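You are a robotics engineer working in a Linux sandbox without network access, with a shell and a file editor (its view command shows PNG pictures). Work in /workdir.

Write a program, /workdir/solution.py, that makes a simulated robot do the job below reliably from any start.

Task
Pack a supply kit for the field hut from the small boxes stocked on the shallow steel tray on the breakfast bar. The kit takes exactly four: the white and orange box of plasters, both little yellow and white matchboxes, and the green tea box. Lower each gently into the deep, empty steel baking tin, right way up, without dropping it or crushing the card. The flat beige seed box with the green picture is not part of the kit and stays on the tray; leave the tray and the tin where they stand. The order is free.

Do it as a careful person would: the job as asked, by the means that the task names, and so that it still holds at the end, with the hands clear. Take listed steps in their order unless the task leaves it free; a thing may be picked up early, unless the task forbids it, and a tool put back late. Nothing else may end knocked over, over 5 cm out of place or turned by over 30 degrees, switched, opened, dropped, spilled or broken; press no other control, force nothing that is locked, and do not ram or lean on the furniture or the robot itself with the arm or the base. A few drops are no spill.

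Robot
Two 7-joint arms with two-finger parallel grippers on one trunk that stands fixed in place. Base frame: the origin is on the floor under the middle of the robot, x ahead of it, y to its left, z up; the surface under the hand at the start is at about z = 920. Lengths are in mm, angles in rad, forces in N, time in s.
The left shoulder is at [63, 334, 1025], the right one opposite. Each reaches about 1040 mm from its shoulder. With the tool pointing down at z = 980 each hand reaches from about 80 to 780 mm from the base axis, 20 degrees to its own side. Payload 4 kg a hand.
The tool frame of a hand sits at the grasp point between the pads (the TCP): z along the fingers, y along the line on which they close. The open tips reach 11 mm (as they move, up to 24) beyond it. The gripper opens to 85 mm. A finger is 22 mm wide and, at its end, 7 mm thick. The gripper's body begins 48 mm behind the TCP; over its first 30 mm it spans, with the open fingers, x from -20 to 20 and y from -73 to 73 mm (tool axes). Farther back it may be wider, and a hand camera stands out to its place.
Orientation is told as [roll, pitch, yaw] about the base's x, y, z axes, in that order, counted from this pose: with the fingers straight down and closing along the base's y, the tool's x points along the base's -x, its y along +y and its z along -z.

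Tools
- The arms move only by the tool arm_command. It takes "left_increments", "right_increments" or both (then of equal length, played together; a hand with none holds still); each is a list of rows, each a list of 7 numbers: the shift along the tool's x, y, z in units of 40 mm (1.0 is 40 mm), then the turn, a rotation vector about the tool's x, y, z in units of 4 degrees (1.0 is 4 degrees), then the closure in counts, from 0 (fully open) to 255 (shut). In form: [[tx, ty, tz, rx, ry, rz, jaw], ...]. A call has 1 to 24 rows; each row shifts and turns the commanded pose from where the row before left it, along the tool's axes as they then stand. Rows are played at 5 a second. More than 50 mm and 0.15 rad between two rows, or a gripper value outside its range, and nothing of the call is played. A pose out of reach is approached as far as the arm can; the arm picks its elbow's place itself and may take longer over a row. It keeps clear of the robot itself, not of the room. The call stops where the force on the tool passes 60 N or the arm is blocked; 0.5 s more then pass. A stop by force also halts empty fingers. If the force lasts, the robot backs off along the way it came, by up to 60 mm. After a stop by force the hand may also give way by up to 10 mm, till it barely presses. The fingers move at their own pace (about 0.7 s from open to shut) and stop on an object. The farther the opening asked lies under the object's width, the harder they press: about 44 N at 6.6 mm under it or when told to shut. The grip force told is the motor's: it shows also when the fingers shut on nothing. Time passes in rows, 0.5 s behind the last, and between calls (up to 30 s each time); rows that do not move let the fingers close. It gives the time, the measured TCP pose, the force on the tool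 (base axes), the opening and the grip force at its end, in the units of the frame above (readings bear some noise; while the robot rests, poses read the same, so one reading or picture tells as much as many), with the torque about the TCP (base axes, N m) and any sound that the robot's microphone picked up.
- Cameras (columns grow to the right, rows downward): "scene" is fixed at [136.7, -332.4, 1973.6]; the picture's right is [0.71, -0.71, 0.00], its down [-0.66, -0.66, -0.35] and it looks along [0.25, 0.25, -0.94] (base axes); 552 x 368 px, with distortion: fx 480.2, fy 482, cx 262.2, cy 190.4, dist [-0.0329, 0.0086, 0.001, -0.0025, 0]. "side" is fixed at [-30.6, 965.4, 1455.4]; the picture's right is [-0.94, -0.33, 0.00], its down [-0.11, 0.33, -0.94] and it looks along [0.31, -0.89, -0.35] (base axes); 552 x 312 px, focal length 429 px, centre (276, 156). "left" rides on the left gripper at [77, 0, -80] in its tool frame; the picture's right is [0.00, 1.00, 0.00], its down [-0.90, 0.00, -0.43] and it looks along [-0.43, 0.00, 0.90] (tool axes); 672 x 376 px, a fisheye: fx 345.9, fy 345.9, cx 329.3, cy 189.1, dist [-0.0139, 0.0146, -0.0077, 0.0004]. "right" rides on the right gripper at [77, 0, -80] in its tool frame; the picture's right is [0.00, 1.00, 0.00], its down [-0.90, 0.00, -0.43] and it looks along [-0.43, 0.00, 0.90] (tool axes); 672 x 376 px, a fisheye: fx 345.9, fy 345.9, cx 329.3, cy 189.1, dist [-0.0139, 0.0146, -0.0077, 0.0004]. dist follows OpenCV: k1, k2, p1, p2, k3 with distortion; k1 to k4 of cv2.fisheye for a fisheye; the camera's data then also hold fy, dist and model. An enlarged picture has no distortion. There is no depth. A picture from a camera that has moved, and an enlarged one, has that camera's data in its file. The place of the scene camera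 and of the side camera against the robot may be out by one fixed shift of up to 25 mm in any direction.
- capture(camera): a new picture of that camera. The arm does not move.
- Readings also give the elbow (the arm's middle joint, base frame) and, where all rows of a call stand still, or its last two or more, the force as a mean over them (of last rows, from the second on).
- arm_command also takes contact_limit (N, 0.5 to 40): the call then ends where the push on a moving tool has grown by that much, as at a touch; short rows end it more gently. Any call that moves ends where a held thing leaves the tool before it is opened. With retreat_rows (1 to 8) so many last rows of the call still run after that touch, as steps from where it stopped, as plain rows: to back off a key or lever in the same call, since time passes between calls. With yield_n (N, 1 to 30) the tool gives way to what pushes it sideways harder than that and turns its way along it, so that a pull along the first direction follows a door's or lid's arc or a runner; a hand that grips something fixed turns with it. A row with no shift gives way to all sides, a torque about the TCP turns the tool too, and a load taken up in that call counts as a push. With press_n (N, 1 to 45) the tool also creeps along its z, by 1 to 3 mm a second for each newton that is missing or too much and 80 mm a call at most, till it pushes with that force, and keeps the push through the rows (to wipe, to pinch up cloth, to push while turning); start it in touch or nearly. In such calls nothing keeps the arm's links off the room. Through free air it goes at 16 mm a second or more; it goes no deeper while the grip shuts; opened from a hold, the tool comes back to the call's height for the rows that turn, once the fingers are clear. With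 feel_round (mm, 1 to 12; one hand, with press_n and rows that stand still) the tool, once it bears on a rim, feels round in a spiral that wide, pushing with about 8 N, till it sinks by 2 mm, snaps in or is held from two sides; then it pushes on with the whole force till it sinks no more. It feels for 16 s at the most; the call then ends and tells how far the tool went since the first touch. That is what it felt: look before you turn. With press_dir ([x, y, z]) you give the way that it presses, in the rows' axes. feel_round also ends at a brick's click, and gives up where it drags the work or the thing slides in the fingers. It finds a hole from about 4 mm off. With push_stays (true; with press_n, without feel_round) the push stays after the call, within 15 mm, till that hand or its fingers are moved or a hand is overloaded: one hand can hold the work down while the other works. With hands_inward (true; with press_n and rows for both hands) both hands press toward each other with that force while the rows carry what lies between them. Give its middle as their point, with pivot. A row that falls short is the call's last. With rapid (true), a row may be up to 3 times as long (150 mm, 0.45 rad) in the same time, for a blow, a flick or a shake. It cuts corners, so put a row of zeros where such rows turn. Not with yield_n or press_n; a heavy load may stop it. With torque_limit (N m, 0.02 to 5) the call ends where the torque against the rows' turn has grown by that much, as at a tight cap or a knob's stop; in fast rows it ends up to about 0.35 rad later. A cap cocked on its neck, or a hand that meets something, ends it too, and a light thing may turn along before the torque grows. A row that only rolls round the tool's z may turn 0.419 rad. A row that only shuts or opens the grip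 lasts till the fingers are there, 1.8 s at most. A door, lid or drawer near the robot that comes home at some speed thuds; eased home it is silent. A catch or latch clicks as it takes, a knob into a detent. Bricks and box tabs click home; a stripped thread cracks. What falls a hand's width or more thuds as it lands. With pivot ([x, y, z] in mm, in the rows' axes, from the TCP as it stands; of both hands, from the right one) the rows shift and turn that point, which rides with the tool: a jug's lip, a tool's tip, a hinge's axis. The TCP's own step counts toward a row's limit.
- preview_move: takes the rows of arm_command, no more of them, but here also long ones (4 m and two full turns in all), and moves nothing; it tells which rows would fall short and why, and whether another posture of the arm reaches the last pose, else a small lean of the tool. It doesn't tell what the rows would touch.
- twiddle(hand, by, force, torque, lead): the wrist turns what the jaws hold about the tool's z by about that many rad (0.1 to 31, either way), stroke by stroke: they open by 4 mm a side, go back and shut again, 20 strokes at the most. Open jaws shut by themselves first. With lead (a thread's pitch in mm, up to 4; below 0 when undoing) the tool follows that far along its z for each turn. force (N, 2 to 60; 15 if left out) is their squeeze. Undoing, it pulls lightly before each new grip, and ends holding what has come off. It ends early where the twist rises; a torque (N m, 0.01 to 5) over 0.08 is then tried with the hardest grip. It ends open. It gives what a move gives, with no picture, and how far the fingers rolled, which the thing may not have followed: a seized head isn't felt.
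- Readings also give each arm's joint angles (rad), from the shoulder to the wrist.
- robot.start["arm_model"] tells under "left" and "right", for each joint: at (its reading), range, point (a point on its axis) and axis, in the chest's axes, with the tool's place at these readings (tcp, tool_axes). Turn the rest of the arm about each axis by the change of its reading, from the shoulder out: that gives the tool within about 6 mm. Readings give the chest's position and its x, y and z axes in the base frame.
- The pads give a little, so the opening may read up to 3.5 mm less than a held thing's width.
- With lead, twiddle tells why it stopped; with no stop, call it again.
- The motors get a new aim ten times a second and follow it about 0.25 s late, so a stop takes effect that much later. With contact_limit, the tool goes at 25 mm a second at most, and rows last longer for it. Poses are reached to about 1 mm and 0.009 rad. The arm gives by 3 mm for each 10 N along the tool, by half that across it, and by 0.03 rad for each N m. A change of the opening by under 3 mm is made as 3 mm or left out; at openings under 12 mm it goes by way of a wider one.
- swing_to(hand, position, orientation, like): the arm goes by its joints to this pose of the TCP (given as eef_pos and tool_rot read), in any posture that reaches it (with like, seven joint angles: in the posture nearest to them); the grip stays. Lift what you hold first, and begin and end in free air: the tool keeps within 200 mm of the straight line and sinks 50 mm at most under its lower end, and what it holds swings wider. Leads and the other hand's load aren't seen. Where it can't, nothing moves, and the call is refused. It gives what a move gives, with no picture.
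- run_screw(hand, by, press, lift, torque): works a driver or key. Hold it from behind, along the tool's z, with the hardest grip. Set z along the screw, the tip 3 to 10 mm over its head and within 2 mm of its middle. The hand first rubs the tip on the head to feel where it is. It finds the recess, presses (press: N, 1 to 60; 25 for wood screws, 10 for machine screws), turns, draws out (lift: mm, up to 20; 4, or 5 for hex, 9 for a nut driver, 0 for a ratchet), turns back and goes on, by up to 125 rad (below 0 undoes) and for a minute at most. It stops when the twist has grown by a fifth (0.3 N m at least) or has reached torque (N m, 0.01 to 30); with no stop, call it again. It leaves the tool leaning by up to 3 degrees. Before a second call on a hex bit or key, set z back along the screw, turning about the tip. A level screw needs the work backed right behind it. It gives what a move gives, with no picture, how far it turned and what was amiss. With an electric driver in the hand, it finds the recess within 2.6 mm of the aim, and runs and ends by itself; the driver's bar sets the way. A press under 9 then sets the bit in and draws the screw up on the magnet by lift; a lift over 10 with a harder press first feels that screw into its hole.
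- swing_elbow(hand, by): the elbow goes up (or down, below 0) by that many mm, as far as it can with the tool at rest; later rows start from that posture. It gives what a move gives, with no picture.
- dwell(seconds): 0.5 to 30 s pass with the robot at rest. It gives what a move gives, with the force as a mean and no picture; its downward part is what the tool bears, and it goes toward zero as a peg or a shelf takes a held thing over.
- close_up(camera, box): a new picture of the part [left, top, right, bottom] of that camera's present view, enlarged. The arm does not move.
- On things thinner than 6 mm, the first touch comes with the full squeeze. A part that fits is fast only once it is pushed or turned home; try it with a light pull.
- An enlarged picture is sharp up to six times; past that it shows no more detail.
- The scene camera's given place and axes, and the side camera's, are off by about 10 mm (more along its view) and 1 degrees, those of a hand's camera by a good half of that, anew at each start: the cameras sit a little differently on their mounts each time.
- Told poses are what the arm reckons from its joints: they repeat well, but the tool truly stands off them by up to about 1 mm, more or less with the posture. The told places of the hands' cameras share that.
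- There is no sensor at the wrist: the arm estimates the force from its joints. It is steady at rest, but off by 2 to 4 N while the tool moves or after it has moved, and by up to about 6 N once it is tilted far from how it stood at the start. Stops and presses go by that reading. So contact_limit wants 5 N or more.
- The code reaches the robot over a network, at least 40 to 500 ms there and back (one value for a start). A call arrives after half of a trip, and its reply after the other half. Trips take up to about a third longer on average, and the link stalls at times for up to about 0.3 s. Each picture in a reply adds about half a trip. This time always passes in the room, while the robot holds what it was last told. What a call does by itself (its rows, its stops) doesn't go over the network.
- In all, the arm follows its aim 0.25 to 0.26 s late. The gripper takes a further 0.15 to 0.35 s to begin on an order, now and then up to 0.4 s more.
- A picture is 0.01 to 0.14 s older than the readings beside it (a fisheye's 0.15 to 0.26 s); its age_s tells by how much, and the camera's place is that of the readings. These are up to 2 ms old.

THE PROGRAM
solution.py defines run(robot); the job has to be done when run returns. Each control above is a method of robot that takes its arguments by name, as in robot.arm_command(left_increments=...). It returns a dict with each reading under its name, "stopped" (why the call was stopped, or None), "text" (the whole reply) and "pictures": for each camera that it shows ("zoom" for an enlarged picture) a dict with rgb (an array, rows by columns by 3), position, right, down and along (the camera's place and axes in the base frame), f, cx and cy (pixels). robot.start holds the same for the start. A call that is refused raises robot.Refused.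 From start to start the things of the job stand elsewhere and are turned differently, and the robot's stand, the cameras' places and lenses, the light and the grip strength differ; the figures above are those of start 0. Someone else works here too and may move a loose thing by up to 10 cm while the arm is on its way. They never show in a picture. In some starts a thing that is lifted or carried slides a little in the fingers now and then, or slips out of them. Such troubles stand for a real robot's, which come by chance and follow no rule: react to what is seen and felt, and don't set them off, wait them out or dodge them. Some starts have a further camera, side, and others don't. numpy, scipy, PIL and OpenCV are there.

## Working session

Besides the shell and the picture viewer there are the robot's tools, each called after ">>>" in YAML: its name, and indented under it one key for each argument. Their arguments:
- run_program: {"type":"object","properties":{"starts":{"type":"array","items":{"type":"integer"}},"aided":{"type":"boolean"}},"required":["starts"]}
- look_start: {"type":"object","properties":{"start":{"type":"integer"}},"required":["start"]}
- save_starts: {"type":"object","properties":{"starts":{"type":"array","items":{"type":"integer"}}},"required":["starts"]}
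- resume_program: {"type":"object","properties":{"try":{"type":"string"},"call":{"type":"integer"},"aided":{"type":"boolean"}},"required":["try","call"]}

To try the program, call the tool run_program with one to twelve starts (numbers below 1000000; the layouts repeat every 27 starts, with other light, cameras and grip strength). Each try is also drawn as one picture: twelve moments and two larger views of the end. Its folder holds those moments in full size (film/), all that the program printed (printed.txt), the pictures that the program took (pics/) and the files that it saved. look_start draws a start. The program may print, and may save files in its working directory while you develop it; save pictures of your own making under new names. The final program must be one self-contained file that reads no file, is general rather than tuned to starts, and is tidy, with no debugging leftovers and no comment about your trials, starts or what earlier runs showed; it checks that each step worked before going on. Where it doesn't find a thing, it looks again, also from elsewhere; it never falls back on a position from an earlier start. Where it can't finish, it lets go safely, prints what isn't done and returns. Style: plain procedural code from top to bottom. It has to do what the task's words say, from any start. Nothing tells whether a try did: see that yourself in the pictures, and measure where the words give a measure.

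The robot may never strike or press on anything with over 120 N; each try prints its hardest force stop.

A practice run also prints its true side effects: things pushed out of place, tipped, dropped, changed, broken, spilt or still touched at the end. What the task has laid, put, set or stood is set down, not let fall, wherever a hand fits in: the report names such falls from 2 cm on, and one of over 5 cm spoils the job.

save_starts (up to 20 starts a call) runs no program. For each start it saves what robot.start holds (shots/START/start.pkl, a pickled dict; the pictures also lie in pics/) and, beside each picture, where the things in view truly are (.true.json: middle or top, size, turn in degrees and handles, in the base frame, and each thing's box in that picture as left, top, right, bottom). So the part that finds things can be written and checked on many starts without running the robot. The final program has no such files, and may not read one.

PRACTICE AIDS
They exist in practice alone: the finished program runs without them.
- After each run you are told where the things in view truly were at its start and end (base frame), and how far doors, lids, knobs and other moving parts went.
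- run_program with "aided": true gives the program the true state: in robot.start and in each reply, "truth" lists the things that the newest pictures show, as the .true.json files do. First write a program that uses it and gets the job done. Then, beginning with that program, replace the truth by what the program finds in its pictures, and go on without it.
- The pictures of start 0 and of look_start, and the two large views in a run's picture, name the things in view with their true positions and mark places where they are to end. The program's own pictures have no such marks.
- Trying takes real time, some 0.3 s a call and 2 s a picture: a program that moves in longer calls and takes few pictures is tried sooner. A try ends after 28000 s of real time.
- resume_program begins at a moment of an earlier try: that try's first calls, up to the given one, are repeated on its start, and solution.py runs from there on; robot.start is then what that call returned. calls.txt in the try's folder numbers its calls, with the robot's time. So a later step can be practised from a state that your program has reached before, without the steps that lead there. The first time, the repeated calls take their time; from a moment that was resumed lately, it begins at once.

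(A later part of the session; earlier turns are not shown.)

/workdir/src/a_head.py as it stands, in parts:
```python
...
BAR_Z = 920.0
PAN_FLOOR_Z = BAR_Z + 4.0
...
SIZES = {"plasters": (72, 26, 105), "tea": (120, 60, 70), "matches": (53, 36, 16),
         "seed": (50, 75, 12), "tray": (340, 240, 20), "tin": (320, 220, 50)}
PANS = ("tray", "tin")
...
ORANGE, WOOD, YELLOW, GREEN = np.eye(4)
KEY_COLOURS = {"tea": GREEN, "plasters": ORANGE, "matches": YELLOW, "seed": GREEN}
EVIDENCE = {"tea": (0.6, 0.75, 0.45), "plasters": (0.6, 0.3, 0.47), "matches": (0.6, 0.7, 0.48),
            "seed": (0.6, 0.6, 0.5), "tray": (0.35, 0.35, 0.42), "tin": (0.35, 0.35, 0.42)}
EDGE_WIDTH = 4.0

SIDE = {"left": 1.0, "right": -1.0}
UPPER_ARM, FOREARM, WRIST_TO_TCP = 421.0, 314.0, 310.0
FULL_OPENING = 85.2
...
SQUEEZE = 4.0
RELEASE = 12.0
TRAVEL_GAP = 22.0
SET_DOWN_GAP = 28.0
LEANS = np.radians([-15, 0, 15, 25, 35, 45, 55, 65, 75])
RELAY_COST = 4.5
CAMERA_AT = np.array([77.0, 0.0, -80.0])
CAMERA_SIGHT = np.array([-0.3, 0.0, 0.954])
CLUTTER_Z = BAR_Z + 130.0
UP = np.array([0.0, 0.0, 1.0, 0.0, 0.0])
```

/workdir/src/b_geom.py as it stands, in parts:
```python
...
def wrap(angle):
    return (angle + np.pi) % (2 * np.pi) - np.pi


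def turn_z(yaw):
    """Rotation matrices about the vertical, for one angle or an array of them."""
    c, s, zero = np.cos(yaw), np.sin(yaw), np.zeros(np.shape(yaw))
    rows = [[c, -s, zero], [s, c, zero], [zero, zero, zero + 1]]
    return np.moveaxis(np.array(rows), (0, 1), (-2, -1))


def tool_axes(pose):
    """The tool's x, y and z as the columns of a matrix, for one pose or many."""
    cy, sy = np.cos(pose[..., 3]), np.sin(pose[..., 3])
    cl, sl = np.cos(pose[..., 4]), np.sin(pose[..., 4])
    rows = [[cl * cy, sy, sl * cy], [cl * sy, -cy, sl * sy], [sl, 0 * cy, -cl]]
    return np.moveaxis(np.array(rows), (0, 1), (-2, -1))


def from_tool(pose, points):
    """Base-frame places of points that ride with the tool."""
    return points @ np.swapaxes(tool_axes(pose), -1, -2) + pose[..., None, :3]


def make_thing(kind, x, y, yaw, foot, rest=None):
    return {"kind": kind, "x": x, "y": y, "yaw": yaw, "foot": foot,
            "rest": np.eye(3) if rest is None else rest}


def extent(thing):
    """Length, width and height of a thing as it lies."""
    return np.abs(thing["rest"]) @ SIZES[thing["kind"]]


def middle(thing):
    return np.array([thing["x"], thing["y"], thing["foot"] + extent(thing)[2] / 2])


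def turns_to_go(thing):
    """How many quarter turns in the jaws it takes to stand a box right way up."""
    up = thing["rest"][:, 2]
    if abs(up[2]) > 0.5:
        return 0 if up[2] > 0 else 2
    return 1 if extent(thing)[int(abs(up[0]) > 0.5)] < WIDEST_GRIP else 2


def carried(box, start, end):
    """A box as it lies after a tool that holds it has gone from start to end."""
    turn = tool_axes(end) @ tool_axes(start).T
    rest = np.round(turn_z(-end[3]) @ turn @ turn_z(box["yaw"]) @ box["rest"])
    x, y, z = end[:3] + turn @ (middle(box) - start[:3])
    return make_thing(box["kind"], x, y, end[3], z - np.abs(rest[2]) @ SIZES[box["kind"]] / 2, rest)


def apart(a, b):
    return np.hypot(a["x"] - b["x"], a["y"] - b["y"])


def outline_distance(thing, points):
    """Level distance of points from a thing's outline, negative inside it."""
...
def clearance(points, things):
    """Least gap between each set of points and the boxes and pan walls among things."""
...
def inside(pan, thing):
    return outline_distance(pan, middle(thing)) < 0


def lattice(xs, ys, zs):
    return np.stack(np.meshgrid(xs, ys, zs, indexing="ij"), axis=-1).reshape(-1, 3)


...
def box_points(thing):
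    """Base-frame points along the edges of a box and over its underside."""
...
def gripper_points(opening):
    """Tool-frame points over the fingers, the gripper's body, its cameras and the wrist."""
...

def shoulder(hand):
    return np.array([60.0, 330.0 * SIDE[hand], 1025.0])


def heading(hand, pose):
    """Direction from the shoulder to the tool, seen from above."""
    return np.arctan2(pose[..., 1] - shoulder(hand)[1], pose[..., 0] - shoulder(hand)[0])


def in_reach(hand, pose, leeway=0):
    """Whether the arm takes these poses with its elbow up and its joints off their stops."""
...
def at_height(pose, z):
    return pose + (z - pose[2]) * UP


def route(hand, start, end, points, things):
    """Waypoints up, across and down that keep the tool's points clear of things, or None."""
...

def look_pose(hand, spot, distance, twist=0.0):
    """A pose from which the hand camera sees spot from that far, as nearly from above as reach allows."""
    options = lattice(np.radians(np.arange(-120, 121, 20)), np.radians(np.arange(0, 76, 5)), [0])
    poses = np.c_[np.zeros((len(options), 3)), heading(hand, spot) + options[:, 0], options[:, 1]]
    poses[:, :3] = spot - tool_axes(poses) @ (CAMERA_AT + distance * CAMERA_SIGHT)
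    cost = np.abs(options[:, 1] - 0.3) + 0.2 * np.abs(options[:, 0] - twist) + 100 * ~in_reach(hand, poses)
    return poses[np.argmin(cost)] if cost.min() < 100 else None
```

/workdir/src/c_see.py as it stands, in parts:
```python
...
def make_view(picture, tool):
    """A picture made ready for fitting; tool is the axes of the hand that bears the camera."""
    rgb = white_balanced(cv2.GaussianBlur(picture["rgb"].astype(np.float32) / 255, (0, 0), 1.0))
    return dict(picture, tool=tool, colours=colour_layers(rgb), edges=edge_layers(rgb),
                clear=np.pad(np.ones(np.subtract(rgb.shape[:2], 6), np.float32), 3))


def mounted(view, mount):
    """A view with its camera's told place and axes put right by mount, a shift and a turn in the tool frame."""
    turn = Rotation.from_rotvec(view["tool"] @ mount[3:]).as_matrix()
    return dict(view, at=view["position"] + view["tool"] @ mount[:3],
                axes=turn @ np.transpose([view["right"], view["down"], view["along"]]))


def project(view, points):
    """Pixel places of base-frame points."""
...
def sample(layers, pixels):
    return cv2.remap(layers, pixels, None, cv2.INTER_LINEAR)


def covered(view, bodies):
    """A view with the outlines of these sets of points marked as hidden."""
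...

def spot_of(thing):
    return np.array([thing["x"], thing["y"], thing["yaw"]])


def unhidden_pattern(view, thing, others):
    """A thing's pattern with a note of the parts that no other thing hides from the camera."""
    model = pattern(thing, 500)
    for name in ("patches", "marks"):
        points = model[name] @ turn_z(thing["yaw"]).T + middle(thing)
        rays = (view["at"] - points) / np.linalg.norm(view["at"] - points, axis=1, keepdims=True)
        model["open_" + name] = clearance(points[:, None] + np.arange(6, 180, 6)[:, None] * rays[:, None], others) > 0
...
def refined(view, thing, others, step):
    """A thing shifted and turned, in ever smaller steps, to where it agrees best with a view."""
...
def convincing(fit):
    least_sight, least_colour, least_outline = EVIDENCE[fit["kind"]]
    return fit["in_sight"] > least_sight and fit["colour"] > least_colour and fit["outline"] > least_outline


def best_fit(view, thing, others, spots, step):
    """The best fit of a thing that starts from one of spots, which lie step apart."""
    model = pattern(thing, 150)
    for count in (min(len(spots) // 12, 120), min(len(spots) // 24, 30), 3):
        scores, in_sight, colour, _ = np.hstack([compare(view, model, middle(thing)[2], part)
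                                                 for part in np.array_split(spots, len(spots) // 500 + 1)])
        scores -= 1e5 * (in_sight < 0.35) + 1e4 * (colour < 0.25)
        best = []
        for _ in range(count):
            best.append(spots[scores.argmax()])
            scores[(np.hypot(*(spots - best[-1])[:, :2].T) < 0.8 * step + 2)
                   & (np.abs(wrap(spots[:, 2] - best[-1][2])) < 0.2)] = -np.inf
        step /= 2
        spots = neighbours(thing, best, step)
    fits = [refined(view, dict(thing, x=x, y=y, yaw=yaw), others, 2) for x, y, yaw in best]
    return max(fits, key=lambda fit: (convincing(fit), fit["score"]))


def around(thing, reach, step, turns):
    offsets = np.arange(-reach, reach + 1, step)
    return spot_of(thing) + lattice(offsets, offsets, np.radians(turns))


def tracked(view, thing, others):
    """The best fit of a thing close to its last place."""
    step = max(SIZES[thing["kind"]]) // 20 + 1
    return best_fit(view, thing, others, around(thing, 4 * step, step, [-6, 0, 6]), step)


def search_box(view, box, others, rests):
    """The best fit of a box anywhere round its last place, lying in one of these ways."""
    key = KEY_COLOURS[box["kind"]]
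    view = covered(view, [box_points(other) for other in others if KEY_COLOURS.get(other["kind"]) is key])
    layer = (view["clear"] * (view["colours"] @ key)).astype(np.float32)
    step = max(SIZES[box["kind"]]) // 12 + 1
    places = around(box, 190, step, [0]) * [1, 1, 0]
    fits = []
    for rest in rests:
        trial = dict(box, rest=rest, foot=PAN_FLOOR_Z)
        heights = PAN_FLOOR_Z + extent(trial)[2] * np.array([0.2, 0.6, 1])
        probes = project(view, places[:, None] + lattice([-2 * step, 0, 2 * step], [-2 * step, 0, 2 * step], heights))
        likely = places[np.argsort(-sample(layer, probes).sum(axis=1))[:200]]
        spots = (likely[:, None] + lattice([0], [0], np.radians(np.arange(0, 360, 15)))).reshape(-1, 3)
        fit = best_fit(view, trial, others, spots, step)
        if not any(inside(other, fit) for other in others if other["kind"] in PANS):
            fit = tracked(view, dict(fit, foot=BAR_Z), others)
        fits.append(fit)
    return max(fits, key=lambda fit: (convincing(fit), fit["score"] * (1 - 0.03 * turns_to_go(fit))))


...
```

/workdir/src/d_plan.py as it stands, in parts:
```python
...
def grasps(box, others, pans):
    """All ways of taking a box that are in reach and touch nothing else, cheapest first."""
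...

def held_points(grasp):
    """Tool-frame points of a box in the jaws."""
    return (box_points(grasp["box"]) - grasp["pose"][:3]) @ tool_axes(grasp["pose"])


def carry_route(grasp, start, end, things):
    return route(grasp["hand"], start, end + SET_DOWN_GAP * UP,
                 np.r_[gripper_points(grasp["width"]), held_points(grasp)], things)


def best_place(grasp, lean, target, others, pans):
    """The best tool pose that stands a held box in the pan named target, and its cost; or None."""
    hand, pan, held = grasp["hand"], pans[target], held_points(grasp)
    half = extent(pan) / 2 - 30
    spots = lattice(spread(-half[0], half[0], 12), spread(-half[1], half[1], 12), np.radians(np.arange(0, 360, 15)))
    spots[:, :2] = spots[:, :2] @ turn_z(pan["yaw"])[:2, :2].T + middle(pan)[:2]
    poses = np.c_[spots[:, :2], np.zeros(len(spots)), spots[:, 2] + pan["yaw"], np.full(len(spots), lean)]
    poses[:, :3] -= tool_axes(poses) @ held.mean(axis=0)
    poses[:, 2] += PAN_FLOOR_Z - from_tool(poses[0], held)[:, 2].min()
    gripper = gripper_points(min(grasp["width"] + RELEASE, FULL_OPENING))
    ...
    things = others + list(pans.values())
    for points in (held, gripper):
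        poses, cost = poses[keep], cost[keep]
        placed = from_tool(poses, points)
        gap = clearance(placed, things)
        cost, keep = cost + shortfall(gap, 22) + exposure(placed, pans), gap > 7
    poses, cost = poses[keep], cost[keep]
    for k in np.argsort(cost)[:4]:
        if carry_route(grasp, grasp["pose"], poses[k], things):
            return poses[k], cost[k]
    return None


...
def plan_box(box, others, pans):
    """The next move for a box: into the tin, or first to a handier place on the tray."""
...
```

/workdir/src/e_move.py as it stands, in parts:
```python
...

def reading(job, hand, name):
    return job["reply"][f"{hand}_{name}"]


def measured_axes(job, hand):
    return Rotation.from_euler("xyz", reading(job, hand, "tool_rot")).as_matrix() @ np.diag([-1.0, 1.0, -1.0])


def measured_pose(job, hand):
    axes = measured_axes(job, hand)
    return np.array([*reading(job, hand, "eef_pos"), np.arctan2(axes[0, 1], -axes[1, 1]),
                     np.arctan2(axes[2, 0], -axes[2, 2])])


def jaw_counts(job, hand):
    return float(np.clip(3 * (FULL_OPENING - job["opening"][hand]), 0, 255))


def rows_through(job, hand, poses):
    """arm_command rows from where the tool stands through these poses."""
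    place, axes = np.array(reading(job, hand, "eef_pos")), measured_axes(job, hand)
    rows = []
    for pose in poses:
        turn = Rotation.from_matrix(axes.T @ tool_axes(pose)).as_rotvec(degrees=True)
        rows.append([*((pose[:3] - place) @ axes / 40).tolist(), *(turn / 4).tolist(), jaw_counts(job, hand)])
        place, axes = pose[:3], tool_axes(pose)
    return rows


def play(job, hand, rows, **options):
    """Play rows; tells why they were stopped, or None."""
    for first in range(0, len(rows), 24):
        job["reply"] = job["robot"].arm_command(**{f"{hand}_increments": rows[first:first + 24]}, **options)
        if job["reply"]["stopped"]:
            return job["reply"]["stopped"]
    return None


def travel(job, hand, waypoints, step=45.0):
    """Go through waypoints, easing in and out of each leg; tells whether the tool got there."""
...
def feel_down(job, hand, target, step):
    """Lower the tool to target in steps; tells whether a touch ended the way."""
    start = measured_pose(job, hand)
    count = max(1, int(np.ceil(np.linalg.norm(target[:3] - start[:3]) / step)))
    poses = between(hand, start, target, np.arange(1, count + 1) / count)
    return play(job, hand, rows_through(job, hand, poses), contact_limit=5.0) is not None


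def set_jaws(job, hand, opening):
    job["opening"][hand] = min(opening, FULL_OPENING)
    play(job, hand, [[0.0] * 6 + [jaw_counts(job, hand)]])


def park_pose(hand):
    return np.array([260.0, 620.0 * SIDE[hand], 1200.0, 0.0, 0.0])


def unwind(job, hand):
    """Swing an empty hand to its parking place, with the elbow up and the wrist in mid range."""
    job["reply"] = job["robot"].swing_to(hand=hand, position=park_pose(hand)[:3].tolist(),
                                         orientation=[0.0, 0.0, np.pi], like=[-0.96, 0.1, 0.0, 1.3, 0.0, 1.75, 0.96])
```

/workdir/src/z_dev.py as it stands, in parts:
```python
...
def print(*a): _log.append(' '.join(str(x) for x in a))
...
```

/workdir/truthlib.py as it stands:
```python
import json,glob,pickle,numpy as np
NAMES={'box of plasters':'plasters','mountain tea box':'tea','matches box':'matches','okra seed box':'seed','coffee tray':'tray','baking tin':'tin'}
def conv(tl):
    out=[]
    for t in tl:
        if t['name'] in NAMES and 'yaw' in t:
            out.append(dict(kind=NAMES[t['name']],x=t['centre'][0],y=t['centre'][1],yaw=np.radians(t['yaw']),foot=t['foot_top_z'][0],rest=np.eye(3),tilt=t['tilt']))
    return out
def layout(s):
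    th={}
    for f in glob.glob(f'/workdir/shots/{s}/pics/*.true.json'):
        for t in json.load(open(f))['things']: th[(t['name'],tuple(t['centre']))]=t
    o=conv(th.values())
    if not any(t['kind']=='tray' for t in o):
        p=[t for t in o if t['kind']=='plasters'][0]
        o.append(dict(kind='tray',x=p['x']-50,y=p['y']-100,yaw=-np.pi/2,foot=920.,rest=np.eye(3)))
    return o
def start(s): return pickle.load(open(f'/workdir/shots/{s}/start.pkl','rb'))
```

```bash
cd /workdir && python3 - <<'E'
s=open('src/b_geom.py').read()
a=s.index('def look_pose(')
s=s[:a]+'''def look_pose(hand, spot, distance, twist):
    """A pose over the clutter from which the hand camera sees spot from about that far, from above if it can."""
    turn, lean, extra = lattice(np.radians(np.arange(-120, 121, 15)), np.radians(np.arange(0, 66, 5)), [0, 30, 60, 100]).T
    poses = np.c_[np.zeros((len(turn), 3)), heading(hand, spot) + turn, lean]
    cameras = CAMERA_AT + np.outer(distance + extra, CAMERA_SIGHT)
    poses[:, :3] = spot - np.einsum("nij,nj->ni", tool_axes(poses), cameras)
    usable = in_reach(hand, poses) & (from_tool(poses, hand_points())[..., 2].min(axis=1) > CLUTTER_Z)
    cost = np.abs(lean - 0.3) + 0.4 * np.abs(turn - twist) + extra / 200
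    return poses[usable][cost[usable].argmin()] if usable.any() else None


'''
s=s.replace('''def shoulder(hand):''','''def hand_points():
    """Tool-frame points over an empty hand, whatever its opening."""
    return np.r_[gripper_points(FULL_OPENING), gripper_points(35)]


def shoulder(hand):''')
s=s.replace('''def apart(a, b):''','''def spot_of(thing):
    return np.array([thing["x"], thing["y"], thing["yaw"]])


def displacement(a, b):
    """How far a thing's ends have gone from one place to another; half a turn is no change."""
    return apart(a, b) + abs(wrap(2 * (a["yaw"] - b["yaw"]))) * extent(a)[:2].max() / 4


def apart(a, b):''')
open('src/b_geom.py','w').write(s)

s=open('src/c_see.py').read()
s=s.replace('''def spot_of(thing):
    return np.array([thing["x"], thing["y"], thing["yaw"]])


''','')
a=s.index('def search_box(')
s=s[:a]+'''def search_box(view, box, others):
    """The best fit of a box anywhere round its last place, in any of the ways it may lie."""
    key = KEY_COLOURS[box["kind"]]
    view = covered(view, [box_points(other) for other in others if KEY_COLOURS.get(other["kind"]) is key])
    layer = (view["clear"] * (view["colours"] @ key)).astype(np.float32)
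    step = max(SIZES[box["kind"]]) // 12 + 1
    places = around(box, 190, step, [0]) * [1, 1, 0]
    fits = []
    for rest in RESTS if box["may_have_tipped"] else [box["rest"]]:
        trial = dict(box, rest=rest, foot=PAN_FLOOR_Z)
        heights = PAN_FLOOR_Z + extent(trial)[2] * np.array([0.2, 0.6, 1])
        probes = project(view, places[:, None] + lattice([-2 * step, 0, 2 * step], [-2 * step, 0, 2 * step], heights))
        likely = places[np.argsort(-sample(layer, probes).sum(axis=1))[:200]]
        spots = (likely[:, None] + lattice([0], [0], np.radians(np.arange(0, 360, 15)))).reshape(-1, 3)
        fit = best_fit(view, trial, others, spots, step)
        if not any(inside(other, fit) for other in others if other["kind"] in PANS):
            fit = tracked(view, dict(fit, foot=BAR_Z), others)
        fits.append(fit)
    return max(fits, key=merit)


def search_pans(view):
    """The pans that a view shows; the tray is the one with printed boxes in it."""
    spots = lattice(np.arange(280, 900, 24), np.arange(-620, 621, 24), np.radians(np.arange(0, 180, 10)))
    pans = {}
    for _ in PANS:
        pan = best_fit(view, make_thing("tin", 0, 0, 0, BAR_Z), [], spots, 24)
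        floor = lattice(np.arange(-140, 141, 7), np.arange(-90, 91, 7), [0]) @ turn_z(pan["yaw"]).T + middle(pan)
        if (sample(view["colours"], project(view, floor[None])) @ (YELLOW + GREEN) > 0.6).mean() > 0.03:
            pan = refined(view, dict(pan, kind="tray"), [], 12)
        if convincing(pan):
            pans.setdefault(pan["kind"], pan)
        spots = spots[outline_distance(pan, spots) > 90]
    return pans


def refit(view, thing, others, wanted):
    """Where a view shows a thing, or None; the search widens for a wanted thing and for one that seems to have gone."""
    if thing["lost"]:
        fit = search_box(view, thing, others) if wanted else None
        return fit if fit and convincing(fit) else None
    fit = refined(view, thing, others, 2)
    if wanted or fit["in_sight"] > 0.8 and not (convincing(fit) and displacement(fit, thing) < 6):
        if thing["kind"] in PANS:
            rivals = [best_fit(view, thing, others, around(thing, 120, 20, np.arange(-30, 31, 10)), 20)]
        else:
            rivals = [tracked(view, thing, others), search_box(view, thing, others)]
        rival = max(rivals, key=merit)
        if merit(rival) > merit(dict(fit, score=fit["score"] + 0.05 * abs(fit["score"]))):
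            fit = rival
    return fit if convincing(fit) else None


def mount_from(sightings):
    """The camera mount under which sightings of the same boxes from several poses agree best."""
    tops = np.array([[box["x"], box["y"], box["foot"] + extent(box)[2]] for _, box in sightings])
    rays = [(top - view["at"]) @ view["axes"] for top, (view, _) in zip(tops, sightings)]
    pairs = np.array([(i, j) for i, (_, a) in enumerate(sightings) for j, (_, b) in enumerate(sightings[:i])
                      if a["kind"] == b["kind"] and apart(a, b) < 55], int).reshape(-1, 2)

    def disagreement(mount):
        places = []
        for top, ray, (view, _) in zip(tops, rays, sightings):
            view = mounted(view, mount)
            ray = view["axes"] @ ray
            places.append((view["at"] + ray * (top[2] - view["at"][2]) / ray[2])[:2])
        return np.r_[np.diff(np.array(places)[pairs], axis=1).ravel(), mount / MOUNT_PLAY]

    if len(pairs) < 6:
        return None
    rough = least_squares(disagreement, np.zeros(6), x_scale=MOUNT_PLAY, loss="soft_l1", f_scale=2).x
    return least_squares(disagreement, rough, x_scale=MOUNT_PLAY, loss="cauchy", f_scale=2).x


'''
s=s.replace('''def best_fit(''','''def merit(fit):
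    return convincing(fit), fit["score"] - 0.04 * turns_to_go(fit) * abs(fit["score"])


def best_fit(''')
s=s.replace('''    return max(fits, key=lambda fit: (convincing(fit), fit["score"]))''','''    return max(fits, key=merit)''')
open('src/c_see.py','w').write(s)

s=open('src/b_geom.py').read()
s=s.replace('''def make_thing(kind, x, y, yaw, foot, rest=None):
    return {"kind": kind, "x": x, "y": y, "yaw": yaw, "foot": foot,
            "rest": np.eye(3) if rest is None else rest}
''','''def make_thing(kind, x, y, yaw, foot, rest=RESTS[0]):
    return {"kind": kind, "x": x, "y": y, "yaw": yaw, "foot": foot, "rest": rest,
            "lost": False, "may_have_tipped": False, "seen": False}
''')
open('src/b_geom.py','w').write(s)

s=open('src/a_head.py').read()
s=s.replace('''KIT = (''','''RESTS = np.round(Rotation.from_rotvec(np.pi / 2 * np.array(
    [[0, 0, 0], [1, 0, 0], [-1, 0, 0], [0, 1, 0], [0, -1, 0], [2, 0, 0]])).as_matrix())
KIT = (''')
s=s.replace("EDGE_WIDTH = 4.0\n","""EDGE_WIDTH = 4.0
MOUNT_PLAY = np.array([7.0, 7.0, 9.0, 0.012, 0.012, 0.012])
CALIBRATION_LOOKS = ((0, 360, 0.0), (70, 300, 1.4), (-70, 300, -1.4), (-40, 220, 0.0))
""")
open('src/a_head.py','w').write(s)

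s=open('src/d_plan.py').read()
s=s.replace("def best_place(grasp, lean, target, others, pans):","def best_place(grasp, start, lean, target, others, pans):")
s=s.replace('if carry_route(grasp, grasp["pose"], poses[k], things):','if carry_route(grasp, start, poses[k], things):')
s=s.replace("best_place(grasp, lean, target, others, pans)\n            if found",'best_place(grasp, grasp["pose"], lean, target, others, pans)\n            if found')
s=s.replace('''def held_points(grasp):''','''def followed(plan, box, others, pans):
    """A plan with its grasp set to where the box now stands, or None if that grasp no longer fits."""
    def change(grasp):
        move = grasp["pose"] - plan["pose"]
        return (np.linalg.norm(move[:3]) + 50 * (abs(wrap(move[3])) + abs(move[4]))
                + abs(grasp["opening"] - plan["opening"]))

    alike = [grasp for grasp in grasps(box, others, pans) if grasp["hand"] == plan["hand"] and change(grasp) < 12]
    return dict(plan, **min(alike, key=lambda grasp: change(grasp) + 20 * grasp["cost"])) if alike else None


def held_points(grasp):''')
open('src/d_plan.py','w').write(s)

s=open('src/e_move.py').read()
a=s.index('    for pose in poses:\n        turn');b=s.index('def play(')
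s=s[:a]+'''    for pose in poses:
        shift, turn = pose[:3] - place, Rotation.from_matrix(axes.T @ tool_axes(pose)).as_rotvec()
        parts = int(max(np.linalg.norm(shift) / 49, np.linalg.norm(turn) / 0.148)) + 1
        for _ in range(parts):
            rows.append([*(shift @ axes / 40 / parts).tolist(), *(np.degrees(turn) / 4 / parts).tolist(),
                         jaw_counts(job, hand)])
            axes = axes @ Rotation.from_rotvec(turn / parts).as_matrix()
        place = pose[:3]
    return rows


'''+s[b:]
a=s.index('def unwind(')
s=s[:a]+'''def unwind(job, hand):
    """Swing an empty hand to its parking place, with the elbow up and the wrist in mid range."""
    here = measured_pose(job, hand)
    travel(job, hand, [at_height(here, max(here[2], CLUTTER_Z + 90))])
    try:
        job["reply"] = job["robot"].swing_to(hand=hand, position=park_pose(hand)[:3].tolist(),
                                             orientation=[0.0, 0.0, np.pi], like=PARK_JOINTS)
    except job["robot"].Refused:
        travel(job, hand, [park_pose(hand)])


def reach(job, hand, pose):
    """Take an empty hand to a pose, clear of all known things; tells whether it got there."""
    waypoints = route(hand, measured_pose(job, hand), pose, hand_points(), placed(job))
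    return waypoints is not None and travel(job, hand, waypoints)


def park(job):
    """Take the working hand out of the way."""
    hand, job["working"] = job["working"], None
    if hand and not reach(job, hand, park_pose(hand)):
        unwind(job, hand)


def go(job, hand, pose):
    """Make a hand the working one and take it to a pose, if need be by way of its parking place."""
    if job["working"] != hand:
        park(job)
    job["working"] = hand
    if reach(job, hand, pose):
        return True
    unwind(job, hand)
    return reach(job, hand, pose)


'''
s=s.replace('''def reading(job''','''def placed(job):
    """The things whose places are known."""
    return [thing for thing in [*job["pans"].values(), *job["boxes"]] if not thing["lost"]]


def reading(job''')
open('src/e_move.py','w').write(s)
s=open('src/a_head.py').read()
s=s.replace("CLUTTER_Z =","PARK_JOINTS = [-0.96, 0.1, 0.0, 1.3, 0.0, 1.75, 0.96]\nCLUTTER_Z =")
open('src/a_head.py','w').write(s)
E
cat > src/f_main.py <<'E'
# ---------------------------------------------------------------- looking

def take_view(job, camera, held=None):
    """A new view from a camera; in a hand's view, its fingers and the held points are marked as hidden."""
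    picture = job["robot"].capture(camera=camera)["pictures"][camera]
    if camera not in SIDE:
        return mounted(make_view(picture, np.eye(3)), np.zeros(6))
    axes, opening = measured_axes(job, camera), reading(job, camera, "gripper_width")
    points = gripper_points(opening)
    bodies = [points[(points[:, 2] > -50) & (side * points[:, 1] > opening / 2 - 1)] for side in (-1, 1)]
    bodies += [] if held is None else [held]
    view = mounted(make_view(picture, axes), job["mounts"][camera])
    return covered(view, [body @ axes.T + reading(job, camera, "eef_pos") for body in bodies])


def others_than(job, thing):
    return [other for other in placed(job) if other is not thing]


def other_boxes(job, box):
    return [other for other in others_than(job, box) if other["kind"] not in PANS]


def move_along(job, pan, fit):
    """Shift the boxes in a pan as the pan has been shifted."""
    turn = wrap(2 * (fit["yaw"] - pan["yaw"])) / 2
    for box in job["boxes"]:
        if inside(pan, box):
            x, y, _ = middle(fit) + turn_z(turn) @ (middle(box) - middle(pan))
            box.update(x=x, y=y, yaw=box["yaw"] + turn)


def update(job, view, wanted):
    """Measure the wanted things in a view and check on the rest; tells whether anything has moved."""
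    moved = False
    for thing in [*job["pans"].values(), *job["boxes"]]:
        is_wanted = any(thing is other for other in wanted)
        fit = refit(view, thing, others_than(job, thing), is_wanted)
        thing["seen"] = fit is not None
        if fit is None:
            continue
        gone = thing["lost"] or displacement(fit, thing) > 8 or (fit["rest"] != thing["rest"]).any()
        if gone and thing["kind"] in PANS:
            move_along(job, thing, fit)
        if gone or is_wanted and fit["in_sight"] > 0.7:
            thing.update(fit, lost=False, may_have_tipped=False, seen=True)
        moved |= gone
    return moved


def view_of(job, hand, spot, distance, twist):
    """Go and get a hand's view of a spot; None if the hand can't get there."""
    pose = look_pose(hand, spot, distance, twist)
    job["opening"][hand] = FULL_OPENING
    return take_view(job, hand) if pose is not None and go(job, hand, pose) else None


def look_for(job, thing, distance):
    """Look at a thing's last place from one side after another until it is seen."""
    spot = middle(thing)
    for hand in sorted(SIDE, key=lambda hand: hand != job["working"]):
        for twist in (0.0, 1.5, -1.5):
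            view = view_of(job, hand, spot, distance, twist)
            if view:
                update(job, view, [thing])
                if thing["seen"]:
                    return True
    return False


def find(job, box):
    """Find a box however it lies: near its last place, else on the tray or in the tin."""
    box["may_have_tipped"] = True
    for start in (dict(box), *job["pans"].values()):
        box.update(x=start["x"], y=start["y"])
        if look_for(job, box, 300):
            return True
        box["lost"] = True
    return False


def find_pans(job):
    """Find the tray and the tin with the scene camera, or else from high over the bar."""
    job["pans"] = search_pans(take_view(job, "scene"))
    for hand, x, y in (("right", 560, -250), ("left", 560, 200), ("right", 480, -20), ("left", 680, 0)):
        if len(job["pans"]) < len(PANS):
            view = view_of(job, hand, np.array([x, y, BAR_Z]), 480, 0.0)
            job["pans"] = {**(search_pans(view) if view else {}), **job["pans"]}
    return len(job["pans"]) == len(PANS)


def calibrate(job, hand):
    """Find how a hand's camera sits on its mount by looking at the boxes on the tray from several poses."""
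    tray, views, sightings = job["pans"]["tray"], [], []
    for along, distance, twist in CALIBRATION_LOOKS:
        view = view_of(job, hand, middle(tray) + turn_z(tray["yaw"]) @ [along, 0, 0], distance, twist)
        if view is None:
            continue
        views.append(view)
        for box in job["boxes"]:
            fit = refit(view, box, others_than(job, box), True)
            if fit:
                box.update(fit, lost=False)
                sightings += [(view, fit)] * (box["kind"] != "plasters")
    for _ in range(2):
        mount = mount_from(sightings) if sightings else None
        if mount is None:
            return False
        sightings = [(mounted(view, mount), refined(mounted(view, mount), seen_anew(view, box, mount), [], 1))
                     for view, box in sightings]
    job["mounts"][hand] = mount
    for view in reversed(views):
        update(job, mounted(view, mount), job["boxes"] + [tray] * (view is views[0]))
    return True


# ---------------------------------------------------------------- packing

def is_packed(job, box):
    return not box["lost"] and inside(job["pans"]["tin"], box) and turns_to_go(box) == 0


def holding(job, hand):
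    return reading(job, hand, "grasp_force") > 1.5


def hover_over(pose, box):
    return at_height(pose, max(pose[2], box["foot"] + extent(box)[2] + HOVER))


def stand_off(job, pose):
    """A pose farther back along the fingers, from which the hand camera sees more."""
    pose = pose - np.r_[90 * tool_axes(pose)[:, 2], 0, 0]
    while clearance(from_tool(pose, hand_points()), placed(job)) < 15:
        pose = pose + 10 * UP
    return pose


def withdraw(job, hand, box, opening):
    """Open the jaws and rise clear of a box."""
    set_jaws(job, hand, opening)
    hover = hover_over(measured_pose(job, hand), box)
    travel(job, hand, [hover], 25)
    travel(job, hand, [stand_off(job, hover)])


def take(job, box, plan):
    """Close the jaws on a box, looking at it on the way; gives the plan as carried out, or None."""
    hand = plan["hand"]
    job["opening"][hand] = plan["opening"]
    for near in (False, True):
        hover = hover_over(plan["pose"], box)
        if not (travel(job, hand, [hover]) if near else go(job, hand, stand_off(job, hover))):
            return None
        update(job, take_view(job, hand), [box])
        plan = followed(plan, box, other_boxes(job, box), job["pans"]) if box["seen"] else None
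        if plan is None:
            return None
    travel(job, hand, [hover_over(plan["pose"], box)])
    feel_down(job, hand, plan["pose"], 5)
    fit = refined(take_view(job, hand), box, others_than(job, box), 2)
    in_place = fit["in_sight"] < 0.5 or fit["colour"] > EVIDENCE[box["kind"]][1] and apart(fit, box) < 12
    if in_place and measured_pose(job, hand)[2] < plan["pose"][2] + 4:
        for squeeze in (SQUEEZE, SQUEEZE + 3):
            set_jaws(job, hand, plan["width"] - squeeze)
            if reading(job, hand, "grasp_force") > 4:
                break
        if holding(job, hand) and abs(reading(job, hand, "gripper_width") - plan["width"]) < 6:
            return plan
    withdraw(job, hand, box, plan["opening"])
    box["seen"] = False
    return None


def lower(job, hand, place):
    """Lower a held box till it touches; tells how far over place that was."""
    feel_down(job, hand, place + SET_DOWN_GAP / 2 * UP, 5)
    for _ in range(2):
        feel_down(job, hand, place - 8 * UP, 2)
        height = measured_pose(job, hand)[2] - place[2]
        if height < 2.5 or not holding(job, hand):
            break
    return height


def deliver(job, box, plan):
    """Carry a held box to its pan and lower it there; stops early if it slips out of the jaws."""
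    hand, blocked, last_height = plan["hand"], [], np.inf
    for target in [plan["target"]] * 4 + ["tray"] * 2:
        here, others = measured_pose(job, hand), other_boxes(job, box) + blocked
        found = best_place(plan, here, plan["place"][4], target, others, job["pans"])
        if found is None:
            continue
        up, across, _ = carry_route(plan, here, found[0], others + list(job["pans"].values()))
        arrived = travel(job, hand, [up], 25) and holding(job, hand) and travel(job, hand, [across], 35)
        if not holding(job, hand):
            return
        if not arrived or update(job, take_view(job, hand, held_points(plan)), [job["pans"][target]]):
            continue
        height = lower(job, hand, found[0])
        if height < 14 or abs(height - last_height) < 3 or not holding(job, hand):
            return
        blocked, last_height = blocked + [carried(plan["box"], plan["pose"], found[0])], height
        travel(job, hand, [across], 25)
    way_back = carry_route(plan, measured_pose(job, hand), plan["pose"], placed(job))
    travel(job, hand, (way_back or [])[:2], 25)
    lower(job, hand, plan["pose"] if way_back else at_height(measured_pose(job, hand), plan["pose"][2]))


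def move_box(job, box):
    """Make one move with a box and see where it has ended."""
    plan = plan_box(box, other_boxes(job, box), job["pans"])
    plan = plan and take(job, box, plan)
    if plan:
        hand = plan["hand"]
        box["lost"] = True
        deliver(job, box, plan)
        kept = holding(job, hand)
        box.update(carried(plan["box"], plan["pose"], measured_pose(job, hand)), foot=PAN_FLOOR_Z)
        withdraw(job, hand, box, plan["width"] + RELEASE)
        if kept:
            update(job, take_view(job, hand), [box])
        else:
            box.update(lost=True, seen=False)
    if not box["seen"]:
        find(job, box)


def all_in_place(job):
    """Look over the tin once more; tells whether the whole kit stands in it."""
    kit = [box for box in job["boxes"] if box["kind"] in KIT]
    look_for(job, job["pans"]["tin"], 340)
    for box in [box for box in kit if not box["seen"]]:
        find(job, box)
    return all(is_packed(job, box) for box in kit)


def pack(job):
    """Do the job; tells what is left undone, or None."""
    for hand in SIDE:
        unwind(job, hand)
    if not find_pans(job):
        return "the tray and the tin were not both found, so nothing is packed"
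    tray, tin = job["pans"]["tray"], job["pans"]["tin"]
    job["boxes"] = [dict(make_thing(kind, tray["x"], tray["y"], 0.0, PAN_FLOOR_Z), lost=True)
                    for kind in ("tea", "plasters", "matches", "matches", "seed")]
    for hand in SIDE:
        if not (calibrate(job, hand) or calibrate(job, hand)):
            return f"the {hand} hand's camera did not make out the boxes on the tray, so nothing is packed"
    if not look_for(job, tin, 340):
        return "the hand cameras did not make out the tin, so nothing is packed"
    for box in job["boxes"]:
        box["tries"] = 0
        if box["lost"]:
            find(job, box)

    kit = [box for box in job["boxes"] if box["kind"] in KIT]
    for _ in range(MOST_TRIES * len(kit)):
        left = [box for box in kit if not is_packed(job, box)]
        if not left and all_in_place(job):
            return None
        left = [box for box in kit if not is_packed(job, box) and box["tries"] < MOST_TRIES]
        if not left:
            break
        box = min(left, key=lambda box: (box["lost"], box["tries"] // 4, KIT.index(box["kind"]), apart(box, tin)))
        box["tries"] += 4 if box["lost"] else 1
        if not box["lost"] or find(job, box):
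            move_box(job, box)
    names = [box["kind"] for box in kit if not is_packed(job, box)]
    return "not standing in the tin: " + ", ".join(names) if names else None


def run(robot):
    job = {"robot": robot, "reply": robot.start, "working": None, "pans": {}, "boxes": [],
           "opening": dict.fromkeys(SIDE, FULL_OPENING), "mounts": dict.fromkeys(SIDE, np.zeros(6))}
    undone = pack(job)
    park(job)
    print("Not done: " + undone if undone else "The kit is packed.")
E
python3 - <<'E'
s=open('/workdir/src/a_head.py').read()
s=s.replace("TRAVEL_GAP =","HOVER = 45.0\nTRAVEL_GAP =").replace("RELAY_COST = 4.5\n","RELAY_COST = 4.5\nMOST_TRIES = 10\n")
open('/workdir/src/a_head.py','w').write(s)
s=open('/workdir/src/c_see.py').read()
a=s.index('def mount_from(')
s=s[:a]+'''def seen_anew(view, box, mount):
    """A box moved to where the same sighting of its top puts it under another camera mount."""
    top = np.array([box["x"], box["y"], box["foot"] + extent(box)[2]])
    anew = mounted(view, mount)
    ray = anew["axes"] @ view["axes"].T @ (top - view["at"])
    x, y, _ = anew["at"] + ray * (top[2] - anew["at"][2]) / ray[2]
    return dict(box, x=x, y=y)


def mount_from(sightings):
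    """The camera mount under which sightings of the same boxes from several poses agree best, or None."""
    pairs = [(i, j) for i, (_, a) in enumerate(sightings) for j, (_, b) in enumerate(sightings[:i])
             if a["kind"] == b["kind"] and apart(a, b) < 55]
    if len(pairs) < 6:
        return None

    def disagreement(mount):
        places = np.array([spot_of(seen_anew(view, box, mount))[:2] for view, box in sightings])
        return np.r_[np.diff(places[np.array(pairs)], axis=1).ravel(), mount / MOUNT_PLAY]

    rough = least_squares(disagreement, np.zeros(6), x_scale=MOUNT_PLAY, loss="soft_l1", f_scale=2).x
    return least_squares(disagreement, rough, x_scale=MOUNT_PLAY, loss="cauchy", f_scale=2).x


'''
open('/workdir/src/c_see.py','w').write(s)
s=open('/workdir/src/f_main.py').read()
s=s.replace("mount_from(sightings) if sightings else None","mount_from(sightings)")
open('/workdir/src/f_main.py','w').write(s)
E
cat > t6.py <<'E'
exec(''.join(open('/workdir/src/'+f).read() for f in ['a_head.py','b_geom.py','c_see.py']))
from truthlib import *
np.set_printoptions(suppress=True,precision=2,linewidth=170)
pic0=dict(f=345.9,cx=329.3,cy=189.1,model='fisheye',dist=[-0.0139,0.0146,-0.0077,0.0004])
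def fake(p):
    T=tool_axes(p);return dict(pic0,tool=T,position=p[:3]+T@CAMERA_AT,right=T@[0,1,0],down=T@[-.903,0,-.43],along=T@[-.43,0,.903])
rng=np.random.default_rng(0)
for LOOKS in [CALIBRATION_LOOKS,((0,360,0),(70,260,1.6),(-70,260,-1.6),(0,200,0)),((0,380,0),(60,300,2),(-60,300,-2),(60,200,-.8),(-60,200,.8))]:
  E={h:[] for h in SIDE}
  for s in range(27):
    o=layout(s);tray=[t for t in o if t['kind']=='tray'][0]
    for h in SIDE:
        P=[look_pose(h,middle(tray)+turn_z(tray['yaw'])@[a,0,0],d,t) for a,d,t in LOOKS];P=[p for p in P if p is not None];e=[]
        for rep in range(3):
            m=rng.normal(size=6)*[5,5,7,.01,.01,.01];S=[]
            for p in P:
                v=mounted(fake(p),m);off=rng.normal(size=2)*.5
                for b in o:
                    if b['kind'] in('matches','seed','tea'):
                        uv=project(v,middle(b)+[0,0,extent(b)[2]/2])
                        if 30<uv[0]<640 and 25<uv[1]<260:
                            c=seen_anew(v,b,np.zeros(6));n=rng.normal(size=2)*(1 if b['kind']=='tea' else .4)+off;S.append((mounted(v,np.zeros(6)),dict(c,x=c['x']+n[0],y=c['y']+n[1])))
            g=mount_from(S)
            if g is None: e.append(99);continue
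            b=make_thing('matches',500,0,0,924);v=mounted(fake(np.array([500,0,985,0,.3])),m);e.append(apart(seen_anew(v,b,g),b))
        E[h].append(np.mean(e))
  print(LOOKS)
  for h in SIDE: print(h,np.mean(E[h]).round(2),np.array(E[h]).round(1))
E
export OMP_NUM_THREADS=1; python3 t6.py
```

```text
((0, 360, 0.0), (70, 300, 1.4), (-70, 300, -1.4), (-40, 220, 0.0))
left 1.69 [2.3 0.9 2.  1.4 1.8 1.4 1.7 1.3 1.3 2.  1.6 2.  2.4 1.7 2.2 1.5 1.3 0.9 2.9 0.8 3.1 1.3 2.2 0.8 1.6 1.6 1.6]
right 2.11 [1.7 1.4 3.9 1.8 2.  1.7 1.7 1.6 2.9 3.1 2.2 1.7 0.9 2.4 3.2 1.9 3.3 2.  1.5 1.7 2.3 1.5 2.5 2.3 2.6 1.4 2. ]
((0, 360, 0), (70, 260, 1.6), (-70, 260, -1.6), (0, 200, 0))
left 2.03 [1.7 1.5 2.4 2.1 1.4 1.7 1.5 3.5 3.5 2.2 1.  2.5 2.2 1.6 1.1 2.5 2.  1.4 2.2 1.4 2.4 2.8 2.2 1.3 2.9 2.3 1.5]
right 2.34 [2.1 2.1 3.9 3.  2.6 2.  3.5 2.6 1.5 2.2 1.5 2.5 3.7 2.  2.5 1.8 1.9 2.7 2.5 1.4 1.4 2.2 2.6 1.3 3.5 2.7 1.9]
((0, 380, 0), (60, 300, 2), (-60, 300, -2), (60, 200, -0.8), (-60, 200, 0.8))
left 0.9 [0.8 0.3 0.5 0.8 0.8 1.  1.  0.6 1.  0.9 0.8 1.2 0.7 1.  1.4 0.4 1.  1.  0.8 0.9 1.1 1.5 1.3 1.1 0.9 0.6 0.9]
right 0.95 [0.9 1.7 1.2 1.4 1.6 0.7 0.6 1.  1.2 0.9 0.6 0.7 0.7 0.6 0.5 0.8 1.1 1.2 0.7 1.  1.  0.7 1.1 1.  0.9 0.9 0.9]
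```

```bash
cd /workdir && export OMP_NUM_THREADS=1 && sed -i 's/^for LOOKS in .*/for LOOKS in [((0,380,0),(60,380,2),(-60,210,2),(60,210,-2),(-60,380,-2)),((0,380,0),(60,300,2),(-60,200,1.2),(60,200,-1.2),(-60,300,-2)),((0,380,0),(60,210,2),(-60,210,0),(-60,240,-2))]:/' t6.py && python3 t6.py | cut -c1-150
cat > src/z_dev.py <<'E'


import pickle, time, traceback
import builtins
np.set_printoptions(suppress=True, precision=2, linewidth=160)
_log = []
_NAMES={'box of plasters':'plasters','mountain tea box':'tea','matches box':'matches','okra seed box':'seed','coffee tray':'tray','baking tin':'tin'}
_S = {'truth': [], 'spy': None, 'worst': {}}
def _l(*a): _log.append(' '.join(str(x) for x in a))
def _short(t):
    s = f"{t['kind'][:4]} {t['x']:.1f},{t['y']:.1f},{np.degrees(wrap(t['yaw'])):.0f}" + (f" tip{turns_to_go(t)}" if turns_to_go(t) else '') + (' LOST' if t['lost'] else '')
    if 'score' in t: s += f" s{t['score']:.0f} v{t['in_sight']:.2f} c{t['colour']:.2f} o{t['outline']:.2f}"
    T = [u for u in _S['truth'] if _NAMES.get(u['name']) == t['kind'] and 'yaw' in u]
    if T: s += ' ERR %.1f' % min(np.hypot(u['centre'][0] - t['x'], u['centre'][1] - t['y']) for u in T)
    return s
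def _hook(name, after):
    f = globals()[name]
    def g(*a, **k):
        r = f(*a, **k); after(r, *a); return r
    globals()[name] = g
def _upd(r, job, view, wanted):
    for t in [*job['pans'].values(), *job['boxes']]:
        w = any(t is u for u in wanted); old = t.get('_old'); t['_old'] = (t['x'], t['y'])
        if w or old != t['_old']: _l('      ', 'want' if w else 'CHANGED', 'seen' if t['seen'] else 'UNSEEN', _short(t))
    if r: _l('       MOVED')
_hook('update', _upd)
_hook('mount_from', lambda r, s: _l('MOUNT', len(s), None if r is None else (r[:3], np.degrees(r[3:]))))
_hook('search_pans', lambda r, v: _l('PANS', [_short(t) for t in r.values()]))
_hook('plan_box', lambda p, b, *a: _l('PLAN', _short(b), p and (p['hand'], p['target'], p['pose'], p['place'], p['width'], p['opening'], round(p['cost'], 1))))
_hook('take', lambda p, *a: _l('TAKE', 'ok' if p else 'FAILED'))
_hook('lower', lambda h, *a: _l('LOWER %.1f' % h))
_hook('find', lambda r, job, b: _l('FIND', r, _short(b)))
_hook('unwind', lambda r, job, h: _l('UNWIND', h))
_hook('reach', lambda r, job, h, p: r or _l('REACH FAILED', h, p))
_main = run
class _Spy:
    def __init__(s, robot):
        s.r = robot; s.start = robot.start; s.n = 0; s.seen = {}; s.last = robot.start; s.views = []; s.t0 = time.time(); s.Refused = robot.Refused
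        s.note(robot.start)
    def note(s, r):
        groups = {}
        for t in r.get('truth', []) or []:
            if 'yaw' in t and 'van' not in t['name']: groups.setdefault(t['name'], []).append(t)
        for name, ts in groups.items():
            old = s.seen.setdefault(name, [])
            for t in ts:
                key = (tuple(t['centre']), t['yaw'], t['tilt'])
                if old and key not in old: _l('      T', name[:8], t['centre'], t['yaw'], t['tilt'])
            s.seen[name] = (old + [(tuple(t['centre']), t['yaw'], t['tilt']) for t in ts])[-(4 if 'match' in name else 1):]
    def __getattr__(s, name):
        def call(**k):
            if 'tamper' in globals(): k = tamper(s, name, k)
            r = getattr(s.r, name)(**k); s.n += 1
            if name in ('capture', 'close_up'):
                _l(f'   #{s.n} {name} {k["camera"]}'); _S['truth'] = r.get('truth') or []
                s.views.append(dict(n=s.n, cam=k['camera'], pic=list(r['pictures'].values())[0], truth=r.get('truth'),
                                    reply={a: b for a, b in s.last.items() if a.startswith(('left_', 'right_'))}))
            elif name != 'preview_move':
                s.last = r
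                h = k.get('hand') or [a for a in k if a.endswith('increments')][0].split('_')[0]
                extra = {a: b for a, b in r.items() if not a.startswith(('left_', 'right_', 'chest', 'text', 'truth', 'pictures', 'clock', 'stopped', 'left joints', 'right joints'))}
                _l(f"   #{s.n} {r['clock']} {h[0]} n={len(k.get(h + '_increments', []))} {r[h + '_eef_pos']} F{r[h + '_contact_force']} w{r[h + '_gripper_width']} g{r[h + '_grasp_force']} {(r['stopped'] or '')[:110]} {extra or ''}")
            s.note(r)
            return r
        return call
def run(robot):
    spy = _Spy(robot)
    try:
        _main(spy)
    except Exception:
        _l(traceback.format_exc()); builtins.print(traceback.format_exc()[-600:])
    _l('real time %.0f cpu %.0f' % (time.time() - spy.t0, time.process_time()))
    open('log.txt', 'w').write('\n'.join(_log) + '\n')
    pickle.dump(spy.views, open('views.pkl', 'wb'))
E
cat > build.sh <<'E'
#!/bin/bash
cd /workdir/src && cat a_head.py b_geom.py c_see.py d_plan.py e_move.py f_main.py "$@" > ../solution.py && cd .. && python3 -c "import solution" && wc -l solution.py
E
chmod +x build.sh
```

```text
((0, 380, 0), (60, 380, 2), (-60, 210, 2), (60, 210, -2), (-60, 380, -2))
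left 0.99 [1.1 1.4 0.8 1.  1.3 1.  0.7 1.1 1.2 1.1 1.5 0.6 1.  1.1 0.7 1.3 0.4 1.3 1.  0.7 0.7 0.7 0.6 1.4 1.4 1.1 0.7]
right 1.01 [0.6 1.3 1.4 1.3 1.1 0.8 1.1 0.8 1.2 1.  0.7 0.8 1.3 0.9 1.1 0.6 1.1 1.8 0.8 1.  0.8 1.  0.6 1.1 0.7 1.4 0.9]
((0, 380, 0), (60, 300, 2), (-60, 200, 1.2), (60, 200, -1.2), (-60, 300, -2))
left 1.01 [1.3 0.6 1.7 1.2 1.2 0.5 1.6 1.2 1.  0.6 0.7 1.5 1.2 0.8 0.9 0.9 0.7 0.6 0.9 1.  1.  1.1 0.8 0.9 1.1 0.9 1.3]
right 0.93 [0.9 1.  1.7 1.  1.3 0.6 1.  0.9 0.9 0.9 1.  0.9 1.  1.1 0.9 0.6 0.7 0.9 0.8 1.  0.9 0.6 0.8 0.5 1.1 0.9 1.3]
((0, 380, 0), (60, 210, 2), (-60, 210, 0), (-60, 240, -2))
left 1.24 [1.  1.4 0.7 1.2 1.8 1.2 1.  1.2 1.2 1.2 1.4 2.5 1.4 1.2 0.6 0.8 1.1 1.1 1.  1.5 2.  1.1 0.4 1.6 1.1 1.5 1.5]
right 1.54 [0.9 2.  1.6 1.5 1.4 2.1 1.8 1.7 1.  1.2 1.8 2.5 2.7 1.  1.1 1.4 2.6 1.7 0.7 0.8 1.7 1.8 1.7 1.  1.4 1.  1.8]
```

```bash
cd /workdir && sed -i 's/^CALIBRATION_LOOKS = .*/CALIBRATION_LOOKS = ((0, 380, 0.0), (60, 300, 2.0), (-60, 200, 0.8), (60, 200, -0.8), (-60, 300, -2.0))/' src/a_head.py && ./build.sh z_dev.py
```

```text
1186 solution.py
```

>>> run_program:
  starts: [0,30]
  aided: true

```text
start 0: the program ran to its end; ended at 325 s after 94 calls; force stops 0; side effects: none; picture: runs/008_start0/film.png
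truly, at the start (base frame, mm): box of plasters middle [436.0, 180.0, 976.0], turned -90.0 degrees; baking tin middle [416.0, -379.0, 945.0], turned -108.0 degrees; matches box middle [336.0, 180.0, 932.0], turned -90.0 degrees; matches box middle [336.0, 80.0, 932.0], turned -90.0 degrees; mountain tea box middle [436.0, 0.0, 959.0], turned -90.0 degrees; coffee tray middle [386.0, 80.0, 930.0], turned -90.0 degrees; okra seed box middle [336.0, -20.0, 930.0], turned -90.0 degrees
truly, at the end (base frame, mm): box of plasters middle [443.0, -477.0, 976.0], turned 72.0 degrees; baking tin middle [416.0, -379.0, 945.0], turned -108.0 degrees; matches box middle [427.0, -345.0, 932.0], turned -108.0 degrees; matches box middle [397.0, -435.0, 932.0], turned -108.0 degrees; mountain tea box middle [436.0, 0.0, 959.0], turned -90.0 degrees; ballpoint pen middle [349.0, -732.0, 924.0], turned -130.0 degrees; biscuit tin lid middle [655.0, -685.0, 1021.0], turned to -0.0 degrees (shut 0.0, open 110.0)
truly, parts that move: biscuit tin lid turns from 0 (shut) to 110 (open) degrees: -0 at the start, -0 to -0 on the way, -0 at the end; front van wheels turns from 0 (shut) to 360 (open) degrees: -0 at the start, -0 to -0 on the way, -0 at the end; rear van wheels turns from 0 (shut) to 360 (open) degrees: -0 at the start, -0 to -0 on the way, -0 at the end
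Not done: not standing in the tin: tea

start 30: the program ran to its end; ended at 439 s after 169 calls; force stops 0; side effects: none; picture: runs/008_start30/film.png
truly, at the start (base frame, mm): box of plasters middle [642.0, 184.0, 976.0], turned -90.0 degrees; baking tin middle [438.0, -294.0, 945.0], turned 120.0 degrees; matches box middle [542.0, 184.0, 932.0], turned -90.0 degrees; matches box middle [542.0, 84.0, 932.0], turned -90.0 degrees; mountain tea box middle [642.0, 4.0, 959.0], turned -90.0 degrees; okra seed box middle [542.0, -16.0, 930.0], turned -90.0 degrees; coffee tray middle [592.0, 84.0, 930.0], turned -90.0 degrees
truly, at the end (base frame, mm): box of plasters middle [407.0, -201.0, 976.0], turned 30.0 degrees; baking tin middle [436.0, -292.0, 945.0], turned 119.0 degrees; matches box middle [464.0, -248.0, 932.0], turned -151.0 degrees; matches box middle [466.0, -344.0, 932.0], turned -60.0 degrees; mountain tea box middle [379.0, -285.0, 959.0], turned -45.0 degrees; ballpoint pen middle [399.0, -632.0, 924.0], turned -130.0 degrees
truly, parts that move: biscuit tin lid turns from 0 (shut) to 110 (open) degrees: -0 at the start, -0 to -0 on the way, -0 at the end; front van wheels turns from 0 (shut) to 360 (open) degrees: -0 at the start, -0 to -0 on the way, -0 at the end; rear van wheels turns from 0 (shut) to 360 (open) degrees: -0 at the start, -0 to -0 on the way, -0 at the end
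The kit is packed.
```

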